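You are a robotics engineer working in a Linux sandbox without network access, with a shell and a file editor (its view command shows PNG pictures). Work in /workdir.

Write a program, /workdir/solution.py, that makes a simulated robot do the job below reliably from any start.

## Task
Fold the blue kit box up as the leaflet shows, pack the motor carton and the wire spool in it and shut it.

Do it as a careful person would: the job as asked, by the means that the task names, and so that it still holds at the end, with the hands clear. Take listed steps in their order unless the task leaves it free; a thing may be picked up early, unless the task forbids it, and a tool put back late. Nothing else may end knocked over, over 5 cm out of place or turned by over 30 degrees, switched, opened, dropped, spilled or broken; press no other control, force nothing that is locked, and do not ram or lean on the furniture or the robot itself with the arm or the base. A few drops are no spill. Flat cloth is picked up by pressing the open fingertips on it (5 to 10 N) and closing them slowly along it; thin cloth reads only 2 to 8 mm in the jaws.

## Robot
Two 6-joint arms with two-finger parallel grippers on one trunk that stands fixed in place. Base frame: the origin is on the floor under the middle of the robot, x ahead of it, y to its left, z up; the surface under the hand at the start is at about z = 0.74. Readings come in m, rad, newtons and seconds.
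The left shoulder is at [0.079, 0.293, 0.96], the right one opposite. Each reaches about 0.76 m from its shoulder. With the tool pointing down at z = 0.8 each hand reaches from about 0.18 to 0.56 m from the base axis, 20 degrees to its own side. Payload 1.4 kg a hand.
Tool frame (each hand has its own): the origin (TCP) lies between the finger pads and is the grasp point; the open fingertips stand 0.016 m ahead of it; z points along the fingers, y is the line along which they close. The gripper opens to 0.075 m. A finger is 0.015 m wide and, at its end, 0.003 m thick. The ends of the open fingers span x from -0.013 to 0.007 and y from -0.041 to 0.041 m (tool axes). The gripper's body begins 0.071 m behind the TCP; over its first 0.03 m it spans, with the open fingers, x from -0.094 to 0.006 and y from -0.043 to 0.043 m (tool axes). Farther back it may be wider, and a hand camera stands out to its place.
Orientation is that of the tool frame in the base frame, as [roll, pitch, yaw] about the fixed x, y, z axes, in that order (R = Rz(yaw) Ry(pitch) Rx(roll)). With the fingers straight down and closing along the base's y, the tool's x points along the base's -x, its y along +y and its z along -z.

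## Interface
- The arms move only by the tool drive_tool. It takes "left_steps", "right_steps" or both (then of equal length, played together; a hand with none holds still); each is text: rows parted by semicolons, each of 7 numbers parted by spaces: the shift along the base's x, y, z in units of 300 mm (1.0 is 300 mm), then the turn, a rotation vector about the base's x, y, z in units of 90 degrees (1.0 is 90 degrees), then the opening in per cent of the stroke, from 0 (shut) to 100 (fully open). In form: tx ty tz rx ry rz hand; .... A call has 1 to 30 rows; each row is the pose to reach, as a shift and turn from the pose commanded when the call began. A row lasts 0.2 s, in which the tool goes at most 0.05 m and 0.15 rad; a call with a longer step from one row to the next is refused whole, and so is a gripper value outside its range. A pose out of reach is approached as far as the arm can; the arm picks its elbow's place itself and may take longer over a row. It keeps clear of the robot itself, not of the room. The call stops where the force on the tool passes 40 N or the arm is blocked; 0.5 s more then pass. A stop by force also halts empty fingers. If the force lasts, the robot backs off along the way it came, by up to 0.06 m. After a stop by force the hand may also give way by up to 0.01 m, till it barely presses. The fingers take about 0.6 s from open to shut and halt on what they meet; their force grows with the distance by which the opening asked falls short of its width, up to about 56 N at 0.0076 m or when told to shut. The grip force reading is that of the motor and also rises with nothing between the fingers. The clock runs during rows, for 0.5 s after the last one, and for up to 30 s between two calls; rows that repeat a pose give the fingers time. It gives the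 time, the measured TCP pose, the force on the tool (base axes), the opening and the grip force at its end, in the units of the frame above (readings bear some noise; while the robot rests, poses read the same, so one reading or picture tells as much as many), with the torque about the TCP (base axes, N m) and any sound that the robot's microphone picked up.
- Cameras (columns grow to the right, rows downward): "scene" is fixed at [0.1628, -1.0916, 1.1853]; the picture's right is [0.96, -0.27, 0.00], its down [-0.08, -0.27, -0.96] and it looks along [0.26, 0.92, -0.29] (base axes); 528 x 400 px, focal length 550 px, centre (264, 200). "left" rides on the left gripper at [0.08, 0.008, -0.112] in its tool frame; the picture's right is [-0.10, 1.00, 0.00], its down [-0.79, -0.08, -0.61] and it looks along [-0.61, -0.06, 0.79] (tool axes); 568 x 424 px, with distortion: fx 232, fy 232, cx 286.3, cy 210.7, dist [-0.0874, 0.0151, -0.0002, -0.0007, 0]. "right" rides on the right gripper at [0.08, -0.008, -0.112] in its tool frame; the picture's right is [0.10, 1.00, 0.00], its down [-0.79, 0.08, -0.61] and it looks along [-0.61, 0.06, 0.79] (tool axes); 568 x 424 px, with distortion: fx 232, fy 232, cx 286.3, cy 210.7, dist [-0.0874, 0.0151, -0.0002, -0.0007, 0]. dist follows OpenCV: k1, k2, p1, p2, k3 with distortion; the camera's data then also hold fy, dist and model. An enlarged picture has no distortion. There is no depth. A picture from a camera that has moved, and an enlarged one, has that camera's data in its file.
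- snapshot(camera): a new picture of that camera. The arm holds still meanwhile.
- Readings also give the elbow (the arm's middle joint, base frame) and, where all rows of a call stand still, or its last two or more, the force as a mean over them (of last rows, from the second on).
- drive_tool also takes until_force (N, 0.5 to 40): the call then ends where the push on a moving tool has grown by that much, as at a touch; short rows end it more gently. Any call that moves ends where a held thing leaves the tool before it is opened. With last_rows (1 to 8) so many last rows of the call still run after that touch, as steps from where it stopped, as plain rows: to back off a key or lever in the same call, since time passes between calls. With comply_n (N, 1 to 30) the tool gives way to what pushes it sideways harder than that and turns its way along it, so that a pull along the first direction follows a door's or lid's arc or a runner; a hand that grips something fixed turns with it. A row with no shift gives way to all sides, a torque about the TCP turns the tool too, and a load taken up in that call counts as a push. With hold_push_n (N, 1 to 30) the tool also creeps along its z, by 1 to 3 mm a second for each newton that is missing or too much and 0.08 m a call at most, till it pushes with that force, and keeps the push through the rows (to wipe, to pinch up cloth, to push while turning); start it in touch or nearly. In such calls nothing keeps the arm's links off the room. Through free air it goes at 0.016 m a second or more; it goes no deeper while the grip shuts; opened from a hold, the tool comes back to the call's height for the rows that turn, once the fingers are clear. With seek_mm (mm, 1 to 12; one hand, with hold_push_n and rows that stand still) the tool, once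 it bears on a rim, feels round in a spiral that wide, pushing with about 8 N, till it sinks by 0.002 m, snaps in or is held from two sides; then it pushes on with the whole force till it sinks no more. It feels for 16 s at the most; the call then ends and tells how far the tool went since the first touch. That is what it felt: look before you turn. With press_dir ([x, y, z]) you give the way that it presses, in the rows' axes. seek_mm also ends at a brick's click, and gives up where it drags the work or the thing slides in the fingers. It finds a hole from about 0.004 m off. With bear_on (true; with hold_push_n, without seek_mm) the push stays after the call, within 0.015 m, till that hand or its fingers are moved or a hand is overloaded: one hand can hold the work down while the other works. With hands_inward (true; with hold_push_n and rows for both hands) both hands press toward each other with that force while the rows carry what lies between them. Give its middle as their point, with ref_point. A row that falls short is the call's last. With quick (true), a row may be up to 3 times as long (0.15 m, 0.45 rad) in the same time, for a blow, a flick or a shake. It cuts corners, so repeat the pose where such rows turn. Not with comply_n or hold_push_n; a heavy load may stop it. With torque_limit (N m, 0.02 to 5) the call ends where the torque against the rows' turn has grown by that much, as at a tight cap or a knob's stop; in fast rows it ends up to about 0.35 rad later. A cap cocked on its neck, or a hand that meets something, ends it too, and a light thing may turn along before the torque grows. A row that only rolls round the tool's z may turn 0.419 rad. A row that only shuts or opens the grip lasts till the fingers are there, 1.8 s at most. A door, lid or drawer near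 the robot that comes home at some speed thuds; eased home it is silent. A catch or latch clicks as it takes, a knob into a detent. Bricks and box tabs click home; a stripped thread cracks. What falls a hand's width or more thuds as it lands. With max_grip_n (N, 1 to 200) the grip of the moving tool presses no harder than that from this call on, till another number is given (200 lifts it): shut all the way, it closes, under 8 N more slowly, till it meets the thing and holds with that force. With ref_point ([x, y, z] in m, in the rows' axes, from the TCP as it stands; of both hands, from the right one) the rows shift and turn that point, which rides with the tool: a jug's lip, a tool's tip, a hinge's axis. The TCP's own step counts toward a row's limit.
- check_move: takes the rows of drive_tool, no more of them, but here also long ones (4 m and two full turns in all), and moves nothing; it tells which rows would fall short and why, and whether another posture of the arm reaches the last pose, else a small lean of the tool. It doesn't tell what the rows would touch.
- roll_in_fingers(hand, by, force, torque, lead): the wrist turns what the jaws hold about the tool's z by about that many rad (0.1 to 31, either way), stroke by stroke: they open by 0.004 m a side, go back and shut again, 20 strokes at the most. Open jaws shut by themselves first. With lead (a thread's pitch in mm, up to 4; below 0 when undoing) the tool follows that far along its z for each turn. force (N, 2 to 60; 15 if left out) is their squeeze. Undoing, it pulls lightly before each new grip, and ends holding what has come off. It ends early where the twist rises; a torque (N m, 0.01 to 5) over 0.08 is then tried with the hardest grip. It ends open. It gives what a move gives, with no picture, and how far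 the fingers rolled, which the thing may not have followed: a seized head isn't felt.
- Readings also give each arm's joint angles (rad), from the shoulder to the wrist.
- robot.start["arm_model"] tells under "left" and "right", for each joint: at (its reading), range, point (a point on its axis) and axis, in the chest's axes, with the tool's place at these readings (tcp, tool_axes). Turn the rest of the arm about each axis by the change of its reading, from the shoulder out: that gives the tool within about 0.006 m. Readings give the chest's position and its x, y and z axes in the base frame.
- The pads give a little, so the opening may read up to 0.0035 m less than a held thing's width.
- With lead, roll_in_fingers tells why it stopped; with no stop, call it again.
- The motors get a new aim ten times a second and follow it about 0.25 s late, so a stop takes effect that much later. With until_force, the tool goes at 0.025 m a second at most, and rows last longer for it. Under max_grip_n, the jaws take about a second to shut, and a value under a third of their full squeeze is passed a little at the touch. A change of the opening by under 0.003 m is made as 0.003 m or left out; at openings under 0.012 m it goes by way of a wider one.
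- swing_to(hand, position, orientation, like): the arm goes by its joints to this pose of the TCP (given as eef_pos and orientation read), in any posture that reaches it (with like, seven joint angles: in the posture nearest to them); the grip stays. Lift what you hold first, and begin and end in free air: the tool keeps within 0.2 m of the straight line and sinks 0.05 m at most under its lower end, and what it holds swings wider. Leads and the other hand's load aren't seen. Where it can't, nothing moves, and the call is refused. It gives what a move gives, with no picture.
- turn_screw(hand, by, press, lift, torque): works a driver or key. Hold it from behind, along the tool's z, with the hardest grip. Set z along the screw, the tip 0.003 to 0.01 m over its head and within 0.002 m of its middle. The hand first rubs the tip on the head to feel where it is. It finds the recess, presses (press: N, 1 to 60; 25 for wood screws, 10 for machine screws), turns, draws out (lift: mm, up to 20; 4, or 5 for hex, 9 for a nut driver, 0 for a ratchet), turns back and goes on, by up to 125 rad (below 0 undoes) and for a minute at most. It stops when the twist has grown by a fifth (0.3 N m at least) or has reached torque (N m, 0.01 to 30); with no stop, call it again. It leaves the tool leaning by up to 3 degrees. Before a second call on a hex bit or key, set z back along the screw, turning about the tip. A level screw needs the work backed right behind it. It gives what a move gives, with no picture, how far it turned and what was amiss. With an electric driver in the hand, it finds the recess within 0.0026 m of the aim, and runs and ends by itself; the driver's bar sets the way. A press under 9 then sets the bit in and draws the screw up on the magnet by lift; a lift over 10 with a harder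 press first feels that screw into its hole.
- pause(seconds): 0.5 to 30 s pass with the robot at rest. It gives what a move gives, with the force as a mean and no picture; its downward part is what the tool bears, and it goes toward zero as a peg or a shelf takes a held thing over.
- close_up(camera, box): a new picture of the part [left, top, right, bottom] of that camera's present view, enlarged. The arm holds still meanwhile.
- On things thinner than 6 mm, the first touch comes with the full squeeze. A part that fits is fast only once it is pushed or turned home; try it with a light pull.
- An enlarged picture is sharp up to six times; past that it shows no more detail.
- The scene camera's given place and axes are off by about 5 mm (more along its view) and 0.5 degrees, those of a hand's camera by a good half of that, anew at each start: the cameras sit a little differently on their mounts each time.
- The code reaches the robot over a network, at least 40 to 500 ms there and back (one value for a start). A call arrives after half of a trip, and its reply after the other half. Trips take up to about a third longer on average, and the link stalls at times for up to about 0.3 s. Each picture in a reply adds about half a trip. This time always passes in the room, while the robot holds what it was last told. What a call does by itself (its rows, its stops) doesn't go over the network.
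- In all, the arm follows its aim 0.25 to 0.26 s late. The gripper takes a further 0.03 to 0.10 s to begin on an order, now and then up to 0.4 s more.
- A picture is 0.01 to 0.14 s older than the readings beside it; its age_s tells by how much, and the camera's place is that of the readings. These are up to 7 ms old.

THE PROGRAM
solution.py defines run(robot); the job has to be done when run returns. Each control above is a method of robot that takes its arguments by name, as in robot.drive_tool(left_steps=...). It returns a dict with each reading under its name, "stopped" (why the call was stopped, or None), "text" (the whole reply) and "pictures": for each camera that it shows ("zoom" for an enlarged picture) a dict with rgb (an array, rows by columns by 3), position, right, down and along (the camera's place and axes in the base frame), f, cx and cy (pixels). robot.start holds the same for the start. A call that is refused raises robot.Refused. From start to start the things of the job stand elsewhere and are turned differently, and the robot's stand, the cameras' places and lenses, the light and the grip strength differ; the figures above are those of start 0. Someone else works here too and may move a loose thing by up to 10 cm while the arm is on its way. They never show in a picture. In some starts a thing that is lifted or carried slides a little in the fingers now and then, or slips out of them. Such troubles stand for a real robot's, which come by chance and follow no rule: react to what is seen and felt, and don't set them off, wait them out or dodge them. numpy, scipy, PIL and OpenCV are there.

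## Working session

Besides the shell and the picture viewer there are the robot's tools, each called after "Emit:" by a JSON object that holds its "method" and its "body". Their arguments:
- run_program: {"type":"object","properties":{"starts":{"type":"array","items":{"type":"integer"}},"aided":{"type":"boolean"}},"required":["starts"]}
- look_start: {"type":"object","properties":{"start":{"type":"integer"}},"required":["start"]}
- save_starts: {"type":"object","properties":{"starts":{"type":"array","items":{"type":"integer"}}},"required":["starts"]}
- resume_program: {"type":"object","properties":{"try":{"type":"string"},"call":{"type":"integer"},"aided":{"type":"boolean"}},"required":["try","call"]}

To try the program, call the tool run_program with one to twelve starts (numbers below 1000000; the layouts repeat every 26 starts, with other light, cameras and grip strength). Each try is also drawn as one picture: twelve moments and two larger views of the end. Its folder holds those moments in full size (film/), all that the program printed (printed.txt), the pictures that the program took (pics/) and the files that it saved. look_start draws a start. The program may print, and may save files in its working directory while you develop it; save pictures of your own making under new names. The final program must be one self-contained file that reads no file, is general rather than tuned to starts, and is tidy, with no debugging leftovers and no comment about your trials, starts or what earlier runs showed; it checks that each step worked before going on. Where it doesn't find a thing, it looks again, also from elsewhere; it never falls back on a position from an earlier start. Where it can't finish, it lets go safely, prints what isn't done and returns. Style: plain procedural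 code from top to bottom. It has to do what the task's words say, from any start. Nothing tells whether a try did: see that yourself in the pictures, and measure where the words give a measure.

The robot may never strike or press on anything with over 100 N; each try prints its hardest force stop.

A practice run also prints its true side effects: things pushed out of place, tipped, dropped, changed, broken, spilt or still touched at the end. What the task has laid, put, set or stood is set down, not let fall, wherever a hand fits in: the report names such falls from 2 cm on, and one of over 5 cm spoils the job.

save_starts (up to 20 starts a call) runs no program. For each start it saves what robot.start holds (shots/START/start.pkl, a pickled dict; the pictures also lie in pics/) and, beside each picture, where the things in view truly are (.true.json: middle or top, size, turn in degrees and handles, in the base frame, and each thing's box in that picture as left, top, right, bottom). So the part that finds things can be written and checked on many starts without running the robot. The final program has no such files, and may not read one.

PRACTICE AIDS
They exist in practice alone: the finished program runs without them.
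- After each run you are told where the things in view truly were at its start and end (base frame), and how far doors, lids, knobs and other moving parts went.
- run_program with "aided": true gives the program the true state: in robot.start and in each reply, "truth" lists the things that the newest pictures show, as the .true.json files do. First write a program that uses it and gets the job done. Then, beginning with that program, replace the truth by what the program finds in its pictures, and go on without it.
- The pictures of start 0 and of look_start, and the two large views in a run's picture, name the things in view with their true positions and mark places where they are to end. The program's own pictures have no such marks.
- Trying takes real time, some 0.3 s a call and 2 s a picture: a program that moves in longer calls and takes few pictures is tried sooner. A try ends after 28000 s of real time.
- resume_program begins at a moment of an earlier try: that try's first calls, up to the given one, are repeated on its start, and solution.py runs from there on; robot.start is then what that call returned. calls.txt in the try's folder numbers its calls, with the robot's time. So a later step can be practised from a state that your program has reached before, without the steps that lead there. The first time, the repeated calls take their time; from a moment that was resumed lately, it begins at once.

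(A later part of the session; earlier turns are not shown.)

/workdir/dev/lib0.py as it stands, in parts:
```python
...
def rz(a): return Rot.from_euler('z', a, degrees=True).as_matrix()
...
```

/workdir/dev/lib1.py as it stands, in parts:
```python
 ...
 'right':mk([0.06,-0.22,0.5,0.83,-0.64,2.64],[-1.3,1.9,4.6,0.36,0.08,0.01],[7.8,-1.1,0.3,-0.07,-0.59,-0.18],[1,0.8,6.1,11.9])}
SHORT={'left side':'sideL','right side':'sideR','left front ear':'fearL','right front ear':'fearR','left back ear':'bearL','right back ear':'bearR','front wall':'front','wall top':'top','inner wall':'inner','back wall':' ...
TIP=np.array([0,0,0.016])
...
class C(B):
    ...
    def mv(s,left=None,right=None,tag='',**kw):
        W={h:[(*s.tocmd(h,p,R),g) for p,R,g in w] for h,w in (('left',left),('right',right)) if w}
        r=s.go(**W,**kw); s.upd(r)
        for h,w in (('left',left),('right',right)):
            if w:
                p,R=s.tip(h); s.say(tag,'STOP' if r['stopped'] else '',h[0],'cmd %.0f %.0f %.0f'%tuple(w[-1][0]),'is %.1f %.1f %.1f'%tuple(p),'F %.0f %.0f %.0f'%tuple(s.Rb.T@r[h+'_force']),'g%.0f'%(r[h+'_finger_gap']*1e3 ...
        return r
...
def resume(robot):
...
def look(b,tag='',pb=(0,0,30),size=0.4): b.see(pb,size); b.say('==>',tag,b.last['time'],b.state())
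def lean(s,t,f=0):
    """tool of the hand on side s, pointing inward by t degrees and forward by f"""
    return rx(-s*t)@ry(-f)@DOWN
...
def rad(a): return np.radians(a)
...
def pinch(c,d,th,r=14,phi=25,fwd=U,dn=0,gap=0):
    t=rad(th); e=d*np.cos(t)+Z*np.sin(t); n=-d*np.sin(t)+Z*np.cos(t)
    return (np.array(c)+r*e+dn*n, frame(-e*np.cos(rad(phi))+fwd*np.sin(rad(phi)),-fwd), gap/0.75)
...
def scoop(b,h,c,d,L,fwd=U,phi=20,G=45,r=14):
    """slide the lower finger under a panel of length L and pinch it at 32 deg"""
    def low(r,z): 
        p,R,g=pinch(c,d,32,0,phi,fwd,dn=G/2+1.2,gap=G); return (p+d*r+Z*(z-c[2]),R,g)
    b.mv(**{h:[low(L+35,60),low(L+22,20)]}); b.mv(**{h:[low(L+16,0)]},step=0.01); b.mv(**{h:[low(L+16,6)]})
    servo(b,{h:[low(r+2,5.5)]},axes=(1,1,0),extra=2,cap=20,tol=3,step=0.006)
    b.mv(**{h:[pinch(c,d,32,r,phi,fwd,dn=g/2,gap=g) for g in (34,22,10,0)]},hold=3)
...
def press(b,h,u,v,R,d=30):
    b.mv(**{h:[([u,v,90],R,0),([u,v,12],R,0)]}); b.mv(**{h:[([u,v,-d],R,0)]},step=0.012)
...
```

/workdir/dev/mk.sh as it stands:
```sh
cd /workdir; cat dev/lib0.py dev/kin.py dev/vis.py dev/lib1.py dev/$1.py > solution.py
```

```bash
cd /workdir; cut -c1-200 $(ls -d runs/* | tail -1)/log.txt | grep -e '==>' -e STOP -e reach; tail -1 $(ls -d runs/* | tail -1)/calls.txt
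```

```text
==> dragged want [-7.4905  8.9383  0.    ] 0 41.0 box(-5,7,y-4,t0) 
==> lever 54.1 box(1,-3,y-4,t3) sideL=3 wingL=2 sideR=1
==> back 82.2 box(-2,-0,y-4,t0) fearL=1 sideL=16 front=1 wingL=3 fearR=-1 sideR=80 bearR=-1
==> sides 112.9 box(2,2,y-4,t0) sideL=80 bearL=-1 front=1 top=1 wingL=1 fearR=-1 sideR=78 bearR=-1 wingR=1
==> ear pinched 124.2 box(1,3,y-4,t0) fearL=25 sideL=80 bearL=-1 front=1 top=1 wingL=1 fearR=-1 sideR=78 bearR=-1 wingR=1
==> ear over 133.0 box(-0,5,y-2,t0) fearL=148 sideL=80 bearL=-1 front=1 top=1 wingL=1 fearR=-1 sideR=78 bearR=-1 wingR=1
==> ear 138.8 box(-0,5,y-2,t0) fearL=86 sideL=80 bearL=-1 front=1 top=1 wingL=1 fearR=-1 sideR=78 bearR=-1 wingR=1
==> ear pinched 156.5 box(2,-2,y-2,t0) fearL=86 sideL=80 bearL=-1 front=1 top=1 wingL=1 fearR=25 sideR=79 bearR=-1 wingR=1
==> ear over 165.3 box(0,-5,y-5,t0) fearL=86 sideL=80 bearL=-1 front=1 top=1 wingL=1 fearR=147 sideR=79 bearR=-1 wingR=1
==> ear 171.0 box(1,-6,y-4,t0) fearL=86 sideL=80 bearL=-1 front=1 top=1 wingL=1 fearR=85 sideR=78 bearR=-1 wingR=1
==> ears 178.1 box(1,-6,y-4,t0) fearL=86 sideL=80 bearL=-1 front=1 top=1 wingL=1 fearR=85 sideR=78 bearR=-1 wingR=1
==> pitch 188.4 box(-18,-32,y85,t25) fearL=85 sideL=80 bearL=-1 front=25 top=1 back=-8 wingL=1 fearR=86 sideR=91 lid=-6 bearR=-1 wingR=1
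==> quarter 193.8 box(-15,-29,y89,t0) fearL=85 sideL=80 bearL=-1 front=9 top=1 wingL=1 fearR=85 sideR=78 bearR=-1 wingR=1
93 194.0 s close_up
```

```bash
cd /workdir; sed -i "s/'back wall':'back',/'back wall':'back','lid flap':'flap',/" dev/lib1.py; cat >> dev/lib1.py <<'E'
def inner_pose(al,be,r=14,phi=25,gap=0,dz=0,v=10,du=0):
    c=np.array([-76.5,v,1.5])+43.5*np.array([-np.cos(rad(al)),0,np.sin(rad(al))])+6.3*np.array([-np.cos(rad(al+be/2)),0,np.sin(rad(al+be/2))])
    return pinch(c+dz*Z+du*U,-U,al+be,r,phi,-V,gap=gap)
def precrease(b):
    scoop(b,'right',np.array([-126.3,10,1.5]),-U,44.5,fwd=-V); look(b,'pinched',(-100,0,20),0.25)
    b.mv(right=[inner_pose(0,be,dz=-be/8) for be in np.linspace(32,138,15)[1:]],astep=0.145,hold=18); look(b,'over',(-100,0,20),0.25)
    b.mv(right=[inner_pose(al,138-al,dz=-17*max(0,1-al/30),du=al/8) for al in np.linspace(0,60,7)[1:]],hold=10); look(b,'raised',(-100,0,20),0.25)
    b.mv(right=[inner_pose(al,80) for al in (50,42,35)])
    b.mv(right=[inner_pose(35,80,gap=24)],hold=2); b.mv(right=[inner_pose(35,80,r=80,gap=24)]); look(b,'released',(-100,0,20),0.25)
E
cat > dev/e25.py <<'E'
def run(robot):
    b=resume(robot)
    press(b,'left',55,0,rz(-90)@lean(1,17,6))
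    precrease(b)
E
sh dev/mk.sh e25
```

```text
(no output)
```

Emit:
{"method": "resume_program", "body": {"try": "032_start14", "call": 93, "aided": true}}

```text
start 14: the program crashed; ended at 214 s after 11 calls; force stops 0; side effects: kit box inner is still touched; picture: runs/033_start14/film.png
truly, at the start (base frame, m): blue kit box middle [0.386, -0.01, 0.741], turned -99.0 degrees; motor carton middle [0.458, 0.267, 0.754], turned 42.0 degrees; blue kit box inside top [0.388, -0.01, 0.743], turned -99.0 degrees; wire spool middle [0.478, -0.206, 0.753], turned -111.0 degrees; blue kit box left front ear middle [0.304, 0.112, 0.741], turned to -0.0 degrees (shut 90.0, open 0.0); blue kit box left side middle [0.403, 0.097, 0.741], turned to 0.0 degrees (shut 90.0, open 0.0); blue kit box left back ear middle [0.499, 0.081, 0.741], turned to 0.0 degrees (shut 90.0, open 0.0); blue kit box front wall middle [0.289, 0.005, 0.741], turned to -0.0 degrees (shut 90.0, open 0.0); blue kit box wall top middle [0.264, 0.009, 0.741], turned to -0.0 degrees (shut 90.0, open 0.0); blue kit box inner wall middle [0.24, 0.013, 0.741], turned to -0.0 degrees (shut 90.0, open 0.0); blue kit box back wall middle [0.483, -0.026, 0.741], turned to -0.0 degrees (shut 90.0, open 0.0); blue kit box left lid wing middle [0.593, 0.056, 0.741], turned to 0.0 degrees (shut 90.0, open 0.0); blue kit box right front ear middle [0.27, -0.101, 0.741], turned to -0.0 degrees (shut 90.0, open 0.0); blue kit box right side middle [0.369, -0.117, 0.741], turned to 0.0 degrees (shut 90.0, open 0.0); blue kit box lid middle [0.575, -0.04, 0.741], turned to 0.0 degrees (shut 90.0, open 0.0); blue kit box right back ear middle [0.465, -0.132, 0.741], turned to 0.0 degrees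 (shut 90.0, open 0.0)
truly, at the end (base frame, m): blue kit box middle [0.382, -0.017, 0.743], turned -1.0 degrees; motor carton middle [0.49, 0.382, 0.754], turned 0.0 degrees; blue kit box inside top [0.382, -0.015, 0.745], turned -1.0 degrees; wire spool middle [0.488, -0.361, 0.753], turned -110.0 degrees; blue kit box inner wall middle [0.379, -0.134, 0.761], turned to 115.1 degrees (shut 90.0, open 0.0); blue kit box front wall middle [0.38, -0.115, 0.741], turned to 1.0 degrees (shut 90.0, open 0.0); blue kit box wall top middle [0.379, -0.14, 0.742], turned to 1.6 degrees (shut 90.0, open 0.0); blue kit box left front ear middle [0.316, -0.092, 0.767], turned to 84.9 degrees (shut 90.0, open 0.0); blue kit box back wall middle [0.384, 0.081, 0.745], turned to -1.0 degrees (shut 90.0, open 0.0); blue kit box right front ear middle [0.445, -0.094, 0.768], turned to 84.7 degrees (shut 90.0, open 0.0); blue kit box left back ear middle [0.293, 0.082, 0.766], turned to -0.9 degrees (shut 90.0, open 0.0); blue kit box left side middle [0.291, -0.015, 0.764], turned to 79.6 degrees (shut 90.0, open 0.0); blue kit box right back ear middle [0.475, 0.078, 0.766], turned to -1.2 degrees (shut 90.0, open 0.0); blue kit box right side middle [0.473, -0.019, 0.764], turned to 77.9 degrees (shut 90.0, open 0.0); blue kit box lid middle [0.386, 0.174, 0.745], turned to -0.2 degrees (shut 90.0, open 0.0); blue kit box left lid wing middle [0.287, 0.179, 0.745], turned to 0.7 degrees (shut 90.0, open 0.0)
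truly, parts that move: blue kit box left front ear turns from 90 (shut) to 0 (open) degrees: -0 at the start, -4.8 to 147.5 on the way, 84.9 at the end; blue kit box left side turns from 90 (shut) to 0 (open) degrees: 0 at the start, -0.1 to 137.9 on the way, 79.6 at the end; blue kit box left back ear turns from 90 (shut) to 0 (open) degrees: 0 at the start, -5 to 0.1 on the way, -0.9 at the end; blue kit box front wall turns from 90 (shut) to 0 (open) degrees: -0 at the start, -0 to 24.9 on the way, 1 at the end; blue kit box wall top turns from 90 (shut) to 0 (open) degrees: -0 at the start, -0 to 9.3 on the way, 1.6 at the end; blue kit box inner wall turns from 90 (shut) to 0 (open) degrees: -0 at the start, -0 to 115.1 on the way, 115.1 at the end; blue kit box back wall turns from 90 (shut) to 0 (open) degrees: -0 at the start, -7.9 to 9.9 on the way, -1 at the end; blue kit box left lid wing turns from 90 (shut) to 0 (open) degrees: 0 at the start, 0 to 3.2 on the way, 0.7 at the end
Traceback (most recent call last):
  File "solution.py", line 478, in run
    precrease(b)
    ~~~~~~~~~^^^
  File "solution.py", line 471, in precrease
    b.mv(right=[inner_pose(0,be,dz=-be/8) for be in np.linspace(32,138,15)[1:]],astep=0.145,hold=18); look(b,'over',(-100,0,20),0.25)
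    ~~~~^^^^^^^^^^^^^^^^^^^^^^^^^^^^^^^^^^^^^^^^^^^^^^^^^^^^^^^^^^^^^^^^^^^^^^^^^^^^^^^^^^^^^^^^^^^^
  File "solution.py", line 283, in mv
    r=s.go(**W,**kw); s.upd(r)
  File "solution.py", line 33, in go
    r=s.r.drive_tool(**a,**kw); s.last=r; s.log.append({k:v for k,v in r.items() if k!='pictures'})
Refused: row 1 steps farther than a row can; nothing moved
```

```bash
cd /workdir; cat > dev/lg.sh <<'E'
cd /workdir; d=$(ls -d runs/* | tail -1); sed -E 's/ (bear.|wing.|fear.|back|lid|flap|top|inner)=-?[01]\b//g' $d/log.txt | grep -v -e _eef_ -e _orient -e 'joint' -e elbow -e chest | cut -c1-190; tail -1 $d/calls.txt
E
sh dev/lg.sh
```

```text
  l cmd 55 0 12 is 78.4 -5.7 97.3 F -1 -4 -0 g0 box(0,0,y89,t0) sideR=78 fearR=85 front=9 fearL=85 sideL=80 ['left hand out of reach, approached as far as the arm can: row 6 (row 6: the arm 
  l cmd 55 0 -30 is 67.8 -6.3 48.6 F -0 -1 1 g0 box(0,0,y89,t0) sideR=78 fearR=85 front=9 fearL=85 sideL=80 ['left hand out of reach, approached as far as the arm can: row 5 (row 5: the arm 
  r cmd -180 10 40 is -181.6 11.9 47.1 F -2 -0 2 g46 box(0,0,y89,t0) sideR=78 fearR=85 front=9 fearL=85 sideL=80 
  r cmd -174 10 20 is -174.8 11.1 25.4 F 0 1 2 g46 box(0,0,y89,t0) sideR=78 fearR=85 front=9 fearL=85 sideL=80 
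  r cmd -174 10 26 is -174.0 11.4 29.4 F -0 -0 -0 g46 box(0,0,y89,t0) sideR=78 fearR=85 front=9 fearL=85 sideL=80 
  r cmd -130 10 26 is -130.0 9.5 31.6 F -1 -0 1 g46 box(14,-1,y89,t0) sideR=78 fearR=85 front=9 fearL=85 sideL=80 
  r cmd -138 10 9 is -131.9 10.9 24.6 F 0 0 4 g2 box(25,2,y89,t0) sideR=78 fearR=85 front=7 top=9 fearL=85 inner=11 sideL=80 
==> pinched 209.5 box(25,2,y89,t0) sideR=78 fearR=85 front=7 top=9 fearL=85 inner=11 sideL=80
103 213.4 s drive_tool
```

```bash
cd /workdir; ls; ls dev; wc -l dev/*.py; cat dev/lib0.py
```

```text
dev
pics
runs
shots
solution.py
start0
cal1.py
cal2.py
cal3.py
e1.py
e10.py
e11.py
e12.py
e13.py
e14.py
e15.py
e16.py
e17.py
e18.py
e19.py
e2.py
e20.py
e21.py
e22.py
e23.py
e24.py
e25.py
e3.py
e4.py
e5.py
e6.py
e7.py
e8.py
e9.py
kin.py
lg.sh
lib0.py
lib1.py
mk.sh
mont.py
off.py
vis.py
   20 dev/cal1.py
   27 dev/cal2.py
   18 dev/cal3.py
    8 dev/e1.py
   15 dev/e10.py
   17 dev/e11.py
   23 dev/e12.py
   25 dev/e13.py
   28 dev/e14.py
   35 dev/e15.py
   19 dev/e16.py
   19 dev/e17.py
   52 dev/e18.py
   15 dev/e19.py
    5 dev/e2.py
   11 dev/e20.py
    4 dev/e21.py
   12 dev/e22.py
    7 dev/e23.py
    4 dev/e24.py
    4 dev/e25.py
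   18 dev/e3.py
   19 dev/e4.py
   18 dev/e5.py
   18 dev/e6.py
   21 dev/e7.py
   21 dev/e8.py
   18 dev/e9.py
   38 dev/kin.py
   51 dev/lib0.py
  228 dev/lib1.py
   14 dev/mont.py
    7 dev/off.py
  157 dev/vis.py
  996 total
import numpy as np, pickle, time
from scipy.spatial.transform import Rotation as Rot
np.set_printoptions(precision=4, suppress=True, linewidth=200)
DOWN = np.diag([-1.0, 1.0, -1.0])
def rz(a): return Rot.from_euler('z', a, degrees=True).as_matrix()
def ry(a): return Rot.from_euler('y', a, degrees=True).as_matrix()
def rx(a): return Rot.from_euler('x', a, degrees=True).as_matrix()
class B:
    def __init__(s, robot):
        s.r = robot; s.last = robot.start; s.log=[]
        s.cmd = {h: [np.array(robot.start[h+'_eef_pos']), Rot.from_euler('xyz', robot.start[h+'_orientation']).as_matrix(), robot.start[h+'_finger_gap']/0.075*100] for h in ('left','right')}
    def pose(s,h):
        return np.array(s.last[h+'_eef_pos']), Rot.from_euler('xyz', s.last[h+'_orientation']).as_matrix()
    def path(s, h, wps, step=0.03, astep=0.12):
        p,R,g = s.cmd[h]; out=[]
        for w in wps:
            p1 = p if w[0] is None else np.array(w[0],float); R1 = R if w[1] is None else w[1]; g1 = g if w[2] is None else w[2]
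            rv = Rot.from_matrix(R1@R.T).as_rotvec()
            n = max(1,int(np.ceil(max(np.linalg.norm(p1-p)/step, np.linalg.norm(rv)/astep))))
            for i in range(1,n+1):
                out.append((p+(p1-p)*i/n, Rot.from_rotvec(rv*i/n).as_matrix()@R, g+(g1-g)*i/n))
            p,R,g=p1,R1,g1
        return out
    def go(s, left=None, right=None, step=0.03, astep=0.12, hold=0, **kw):
        P = {h: s.path(h,w,step,astep) for h,w in (('left',left),('right',right)) if w is not None}
        n = max(len(v) for v in P.values())+hold
        for h in P: P[h] += [P[h][-1]]*(n-len(P[h]))
        for i in range(0,n,30):
            a={}
            for h in P:
                p0,R0,_=s.cmd[h]
                a[h+'_steps']=";".join(" ".join("%.5f"%v for v in list((p-p0)/0.3)+list(Rot.from_matrix(R@R0.T).as_rotvec()/(np.pi/2))+[min(100,max(0,g))]) for p,R,g in P[h][i:i+30])
            r=s.r.drive_tool(**a,**kw); s.last=r; s.log.append({k:v for k,v in r.items() if k!='pictures'})
            for h in P: s.cmd[h]=list(P[h][min(i+29,n-1)])
            if r['stopped']:
                print('STOPPED',r['stopped'][:90])
                for h in s.cmd: s.cmd[h][:2]=s.pose(h)
                break
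            for h in P:
                if h+' hand out of reach' in r['text'] and np.linalg.norm(s.pose(h)[0]-s.cmd[h][0])>0.008: s.cmd[h][:2]=s.pose(h)
        return r
    def show(s,h,tag=''):
        p,R=s.pose(h); pc,Rc,_=s.cmd[h]
        print(tag,h,'t',s.last['time'],'p',p,'err mm',np.round((p-pc)*1e3,1),'deg',np.round(Rot.from_matrix(R@Rc.T).as_rotvec(degrees=True),1),'F',s.last[h+'_force'],'gap',s.last[h+'_finger_gap'],'q',s.last[h+'_joint angles'])
    def zoom_at(s, P, size, cam='scene'):
        c=s.r.start['pictures']['scene'] if not hasattr(s,'sc') else s.sc
        d=np.array(P)-c['position']; z=d@c['along']
        u=c['cx']+c['f']*(d@c['right'])/z; v=c['cy']+c['f']*(d@c['down'])/z; w=c['f']*size/z/2
        h=w*400/528
        box=[int(max(0,u-w)),int(max(0,v-h)),int(min(528,u+w)),int(min(400,v+h))]
        return s.r.close_up(camera='scene',box=box)
```

```bash
cd /workdir; cat dev/kin.py; cat dev/vis.py
```

```text
def skew(a): return np.array([[0,-a[2],a[1]],[a[2],0,-a[0]],[-a[1],a[0],0]])
def expm(v):
    t=np.linalg.norm(v)
    if t<1e-12: return np.eye(3)
    K=skew(v/t); return np.eye(3)+np.sin(t)*K+(1-np.cos(t))*K@K
JI=[0,1,3,4,5,6]
class Arm:
    def __init__(s,start,h):
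        m=start['arm_model'][h]; c=np.array(start['chest position']); A=np.array(start['chest axes']).T
        s.at=np.array(m['at'])[JI]; s.rng=np.array(m['range'])[JI]
        s.pt=np.array(m['point'])[JI]@A.T+c; s.ax=np.array(m['axis'])[JI]@A.T; s.ax/=np.linalg.norm(s.ax,axis=1)[:,None]
        s.tcp=A@np.array(m['tcp'])+c; s.R=A@Rot.from_matrix(np.array(m['tool_axes']).T).as_matrix()
    def fk(s,q,full=False):
        R=np.eye(3); t=np.zeros(3); pts=[]; axs=[]
        for i in range(6):
            pts.append(R@s.pt[i]+t); axs.append(R@s.ax[i])
            E=expm(s.ax[i]*(q[i]-s.at[i])); t=t+R@(s.pt[i]-E@s.pt[i]); R=R@E
        p=R@s.tcp+t; R=R@s.R
        if full: return p,R,np.array(pts),np.array(axs)
        return p,R
    def jac(s,q):
        p,R,pts,axs=s.fk(q,True)
        return p,R,np.vstack([np.cross(axs,p-pts).T,axs.T])
    def ik(s,p1,R1,q=None,it=60):
        if q is None:
            a=np.arctan2(*(p1-s.pt[0])[1::-1]); best=None
            for r in (0,1.7,-1.7):
                c=s.ik(p1,R1,[a,0.6,1.5,0.8,1.57,r])
                if best is None or c[1]<best[1]: best=c
                if c[1]<1e-4: break
            return best
        q=np.array(q)
        for k in range(it):
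            p,R,J=s.jac(q); e=np.r_[p1-p,0.2*Rot.from_matrix(R1@R.T).as_rotvec()]; J[3:]*=0.2
            if np.linalg.norm(e)<1e-5: break
            d=J.T@np.linalg.solve(J@J.T+1e-5*np.eye(6),e); d*=min(1,0.4/np.abs(d).max())
            q=np.clip(q+d,s.rng[:,0],s.rng[:,1])
        return q,np.linalg.norm(e)
import cv2
THICK=0.003
def _mirror(poly): return [(u,-v) for u,v in poly][::-1]
def _both(half): return half+_mirror(half)
def make_panels():
    """name: (parent, point on hinge, direction away from hinge, outline in mm, indices of edges that are creases)."""
    P={'base':(None,(0,0),(1,0),_both([(76.5,86.5),(-76.5,86.5)])),
       'front':('base',(-76.5,0),(-1,0),_both([(-76.5,88),(-120,88)])),
       'top':('front',(-120,0),(-1,0),_both([(-120,84),(-126.3,84)])),
       'inner':('top',(-126.3,0),(-1,0),_both([(-126.3,83.7),(-168,81)])),
       'back':('base',(76.5,0),(1,0),_both([(120,86.5),(76.5,86.5)])),
       'lid':('back',(120,0),(1,0),_both([(263,83),(120,83)])),
       'flap':('lid',(263,0),(1,0),_both([(297.5,65.5),(263,77.2)]))}
    for s,k in ((1,'L'),(-1,'R')):
        f=(lambda p:p) if s>0 else _mirror
        P['side'+k]=('base',(0,s*86.5),(0,s),f([(73.5,86.5),(73.5,129.9),(-73.5,129.9),(-73.5,86.5)]))
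        P['fear'+k]=('side'+k,(-73.5,0),(-1,0),f([(-73.5,90.1),(-73.5,127.9),(-110,127.9),(-129.6,117.8),(-129.6,90.1)]))
        P['bear'+k]=('side'+k,(73.5,0),(1,0),f([(123.7,90.1),(123.7,117.8),(104,127.9),(73.5,127.9),(73.5,90.1)]))
        P['wing'+k]=('lid',(0,s*83),(0,s),f([(255.5,83),(242.6,117),(164.5,117),(152,111),(141,104),(133,97.5),(128,90.5),(126,83)]))
    out={}
    for k,(par,pt,d,poly) in P.items():
        poly=np.array(poly,float)/1000; e=np.roll(poly,-1,0)-poly; n=np.c_[e[:,1],-e[:,0]]/np.linalg.norm(e,axis=1)[:,None]
        out[k]=dict(parent=par,pt=np.r_[pt,0]/1000,axis=np.cross(np.r_[d,0],[0,0,1.]),poly=poly,normal=n,off=(n*poly).sum(1))
    return out
PANELS=make_panels(); NAMES=list(PANELS)
SLOTS=[np.array([(-72.8,a),(-67.8,a),(-67.8,b),(-72.8,b)])/1000 for a,b in ((29.3,66.2),(-66.2,-29.3))]
def inside(k,uv):
    p=PANELS[k]; return (uv@p['normal'].T<p['off']).all(1)
def make_samples(step=0.004):
    S=[]
    for i,k in enumerate(NAMES):
        p=PANELS[k]; loops=[p['poly']]+([s[::-1] for s in SLOTS] if k=='base' else [])
        for li,poly in enumerate(loops):
            for a,b in zip(poly,np.roll(poly,-1,0)):
                L=np.linalg.norm(b-a); t=(b-a)/L; n=max(1,int((L-0.002)/(step if li==0 and L>0.05 else step*0.6)))
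                for j in range(n):
                    q=a+t*(0.001+(L-0.002)*(j+0.5)/n)
                    if k=='inner' and q[0]<-0.1675 and 0.027<abs(q[1])<0.068: continue
                    for side in (1,-1): S.append([i,side,q[0],q[1],t[0],t[1],li>0])
    return np.array(S)
SAMPLES=make_samples()
def fold(ang):
    F={}
    for k,p in PANELS.items():
        if p['parent'] is None: F[k]=(np.eye(3),np.zeros(3)); continue
        R,t=F[p['parent']]; E=expm(p['axis']*np.radians(ang.get(k,0.)))
        F[k]=(R@E,t+R@(p['pt']-E@p['pt']))
    return F
def project(cam,X):
    z=np.maximum(X[...,2],1e-3); x=X[...,0]/z; y=X[...,1]/z
    if 'dist' in cam:
        k1,k2,p1,p2,_=cam['dist']; r=np.minimum(x*x+y*y,4); g=1+k1*r+k2*r*r
        x,y=x*g+2*p1*x*y+p2*(r+2*x*x), y*g+p1*(r+2*y*y)+2*p2*x*y
    return np.stack([cam['cx']+cam['f']*x-0.5,cam['cy']+cam['f']*y-0.5],-1)
def rays(cam,px):
    xy=(np.asarray(px,float)+0.5-[cam['cx'],cam['cy']])/cam['f']
    if 'dist' in cam: xy=cv2.undistortPointsIter(xy.reshape(-1,1,2),np.eye(3),np.array(cam['dist'],float),None,None,(1,12,0)).reshape(xy.shape)
    return np.concatenate([xy,np.ones(xy.shape[:-1]+(1,))],-1)
def cam_axes(cam): return Rot.from_matrix(np.array([cam['right'],cam['down'],cam['along']]).T).as_matrix()
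def cast(F,o,d):
    """first hit of rays o+t d on the panels: depth, panel, and whether on a face."""
    best=np.full(len(d),np.inf); who=np.full(len(d),-1); face=np.zeros(len(d),bool)
    for i,k in enumerate(NAMES):
        R,t=F[k]; p=PANELS[k]; oo=R.T@(o-t); dd=d@R
        N=np.vstack([[0,0,1],[0,0,-1],np.c_[p['normal'],np.zeros(len(p['off']))]]); off=np.r_[THICK/2,THICK/2,p['off']]
        den=dd@N.T; den[np.abs(den)<1e-12]=1e-12; tt=(off-N@oo)/den
        ti=np.where(den<0,tt,-np.inf); t0=ti.max(1); t1=np.where(den>0,tt,np.inf).min(1)
        hit=(t0<t1)&(t0>0)&(t0<best); f=ti.argmax(1)<2
        if k=='base':
            q=oo+dd*t0[:,None]
            for s in SLOTS: f&=~((q[:,:2]>s.min(0))&(q[:,:2]<s.max(0))).all(1)
        best[hit]=t0[hit]; who[hit]=i; face[hit]=f[hit]
    return best,who,face
def blueness(rgb):
    a=rgb.astype('f4'); b=a[...,2]-0.25*a[...,0]-0.75*a[...,1]
    return cv2.GaussianBlur(b,(0,0),0.6), cv2.GaussianBlur(b,(0,0),0.8)/(cv2.GaussianBlur(a[...,2],(0,0),0.8)+12)
def hand_hulls(gap):
    H=[]
    for s in (1,-1):
        g=gap/2
        H.append([(x,s*(g+y),z) for x0,z,th in ((-0.008,0.017,0.003),(-0.034,-0.01,0.007)) for x in (0.007,x0) for y in (0,th) for z in (z,)])
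        H.append([(x,s*(g+y),z) for x0,z,th in ((-0.034,-0.01,0.007),(-0.07,-0.045,0.024)) for x in (0.007,x0) for y in (0,th) for z in (z,)])
        H.append([(x,s*(g+y),z) for x in (0.007,-0.095) for y in (-0.001,0.025) for z in (-0.043,-0.066)])
    H.append([(x,y,z) for x in (0.009,-0.095) for y in (-0.045,0.045) for z in (-0.058,-0.085)])
    H.append([(x,y,z) for x in (-0.014,-0.075) for y in (-0.03,0.03) for z in (-0.08,-0.2)])
    return [np.array(h) for h in H]
def hide_mask(cam,hands):
    """hands: list of (R,t,gap,margin) tool->camera"""
    m=np.zeros(cam['rgb'].shape[:2],np.uint8)
    for R,t,gap,mar in hands:
        for h in hand_hulls(gap):
            a,b=h[:,None],h[None]; X=(a+(b-a)*np.linspace(0,1,5)[:,None,None,None]).reshape(-1,3)@R.T+t
            X=X[(X[:,2]>0.01)&(np.hypot(X[:,0],X[:,1])<2*X[:,2])]
            if len(X)>2:
                c=cv2.convexHull(np.round(project(cam,X)).astype(np.int32)); cv2.fillPoly(m,[c],1); cv2.polylines(m,[c],True,1,2*mar)
    return m
def sample(img,px):
    return cv2.remap(img,px[...,0].astype('f4'),px[...,1].astype('f4'),cv2.INTER_LINEAR,borderMode=cv2.BORDER_REPLICATE)
def edge_points(cam,R,t,ang,hide):
    """R,t: box->camera. visible model edge points where blue meets something else."""
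    F=fold(ang); S=SAMPLES; idx=S[:,0].astype(int)
    Rs=np.array([F[k][0] for k in NAMES])[idx]; ts=np.array([F[k][1] for k in NAMES])[idx]
    loc=np.c_[S[:,2:4],S[:,1]*THICK/2]
    P=np.einsum('nij,nj->ni',Rs,loc)+ts; T=np.einsum('nij,nj->ni',Rs[:,:,:2],S[:,4:6]); N=Rs[:,:,2]*S[:,1:2]
    o=-R.T@t; v=o-P; v/=np.linalg.norm(v,axis=1)[:,None]
    X=P@R.T+t; px=project(cam,X); h,w=hide.shape
    ok=((v*N).sum(1)>0.12)&(X[:,2]>0.02)&(np.hypot(X[:,0],X[:,1])<1.9*X[:,2])&(px>3).all(1)&(px<[w-4,h-4]).all(1)
    P,T,px,idx,loc,side=P[ok],T[ok],px[ok],idx[ok],loc[ok],S[ok,1]
    if not ok.any(): return P,px,px,idx,loc
    tp=project(cam,(P+T*0.001)@R.T+t)-px; tp/=np.linalg.norm(tp,axis=1)[:,None]+1e-12
    n=np.c_[-tp[:,1],tp[:,0]]*side[:,None]
    _,w1,f1=cast(F,o,rays(cam,px-1.2*n)@R); _,w2,f2=cast(F,o,rays(cam,px+0.6*n)@R); _,w3,f3=cast(F,o,rays(cam,px+1.6*n)@R)
    ok=(w1==idx)&f1&~f2&~f3&(hide[np.round(px[:,1]).astype(int),np.round(px[:,0]).astype(int)]==0)
    return P[ok],px[ok],n[ok],idx[ok],loc[ok]
def find_edges(B,Bn,hide,px,n,rng):
    s=np.arange(-rng-2,rng+2.01,0.5); Q=px[:,None]+s[None,:,None]*n[:,None]
    b=sample(B,Q); bn=sample(Bn,Q); hd=sample(hide.astype('f4'),Q)
    g=b[:,2:-6]-b[:,6:-2]; inn=bn[:,:-8]; out=np.minimum(bn[:,8:],bn[:,6:-2])
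    rel=g/np.maximum(b[:,:-8],8)
    good=(inn>0.2)&(out<0.6*inn)&(hd[:,8:]+hd[:,:-8]==0)&(g>4)
    peak=np.zeros_like(good); peak[:,1:-1]=(g[:,1:-1]>=g[:,:-2])&(g[:,1:-1]>g[:,2:])
    sc=np.where(good&peak,np.minimum(rel,0.7)/(1+(s[4:-4]/rng)**2),0)
    j=np.clip(sc.argmax(1),1,g.shape[1]-2); i=np.arange(len(j)); ok=sc[i,j]>0.1
    den=g[i,j-1]-2*g[i,j]+g[i,j+1]; d=s[4:-4][j]+0.25*(g[i,j-1]-g[i,j+1])/np.where(den<-1e-6,den,-1e9)
    return d,ok
def chain(k):
    out=[]
    while PANELS[k]['parent']: out.append(k); k=PANELS[k]['parent']
    return out
def fit(cam,R,t,ang,hide,free={},sig=(0.02,0.1),ranges=(24,16,10,6,4,3,2,2),pivot=np.zeros(3)):
    """R,t: box->camera; the prior turns about pivot (box axes)."""
    B,Bn=blueness(cam['rgb']); ang=dict(ang); a0=dict(ang); fr=list(free); acc=np.zeros(6)
    W=np.r_[[1/sig[0]]*3,[1/sig[1]]*3,[1/np.radians(free[k]) for k in fr]]**2; info={}
    for rng in ranges:
        P,px,n,idx,loc=edge_points(cam,R,t,ang,hide)
        if len(P)<5: break
        d,ok=find_edges(B,Bn,hide,px,n,rng); F=fold(ang)
        G=np.stack([((project(cam,(P+e*1e-4)@R.T+t)-px)*n).sum(1)/1e-4 for e in np.eye(3)],1)
        J=[G,np.cross(P-pivot,G)]
        for k in fr:
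            Rk,tk=F[k]; p=PANELS[k]; on=np.array([k in chain(m) for m in NAMES])[idx]
            J.append(((np.cross(Rk@p['axis'],P-(Rk@p['pt']+tk))*G).sum(1)*on)[:,None])
        J=np.hstack(J); cur=np.r_[acc,[np.radians(ang.get(k,0)-a0.get(k,0)) for k in fr]]; x=np.zeros(len(W))
        for it in range(6):
            r=d-J@x; c=max(0.7,rng*0.5*0.7**it); w=ok/(1+(r/c)**2)**2/max(1.0,rng/3)**2
            H=J.T@(J*w[:,None])+np.diag(W); x=np.linalg.solve(H,J.T@(w*d)-W*cur)
        E=expm(x[3:6]); t=t+R@(x[:3]+pivot-E@pivot); R=R@E; acc+=x[:6]
        for k,dx in zip(fr,x[6:]): ang[k]=ang.get(k,0)+np.degrees(dx)
        good=ok&(np.abs(d-J@x)<1.2)
        info=dict(n=len(P),good=int(good.sum()),rms=float(np.sqrt(np.mean((d-J@x)[good]**2))) if good.any() else 9,H=H,px=px,okm=good,idx=idx,res=d-J@x,loc=loc,nrm=n)
    return R,t,ang,info
def draw(cam,info,hide=None,sc=2):
    im=cv2.cvtColor(cam['rgb'],cv2.COLOR_RGB2BGR)
    if hide is not None: cv2.drawContours(im,cv2.findContours(hide,cv2.RETR_LIST,cv2.CHAIN_APPROX_NONE)[0],-1,(255,0,255),1)
    im=cv2.resize(im,None,fx=sc,fy=sc,interpolation=cv2.INTER_CUBIC)
    for p,g in zip(info.get('px',[]),info.get('okm',[])): cv2.circle(im,tuple(np.round((p+0.5)*sc-0.5).astype(int)),1,(0,255,255) if g else (0,0,255),-1)
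    return im
```

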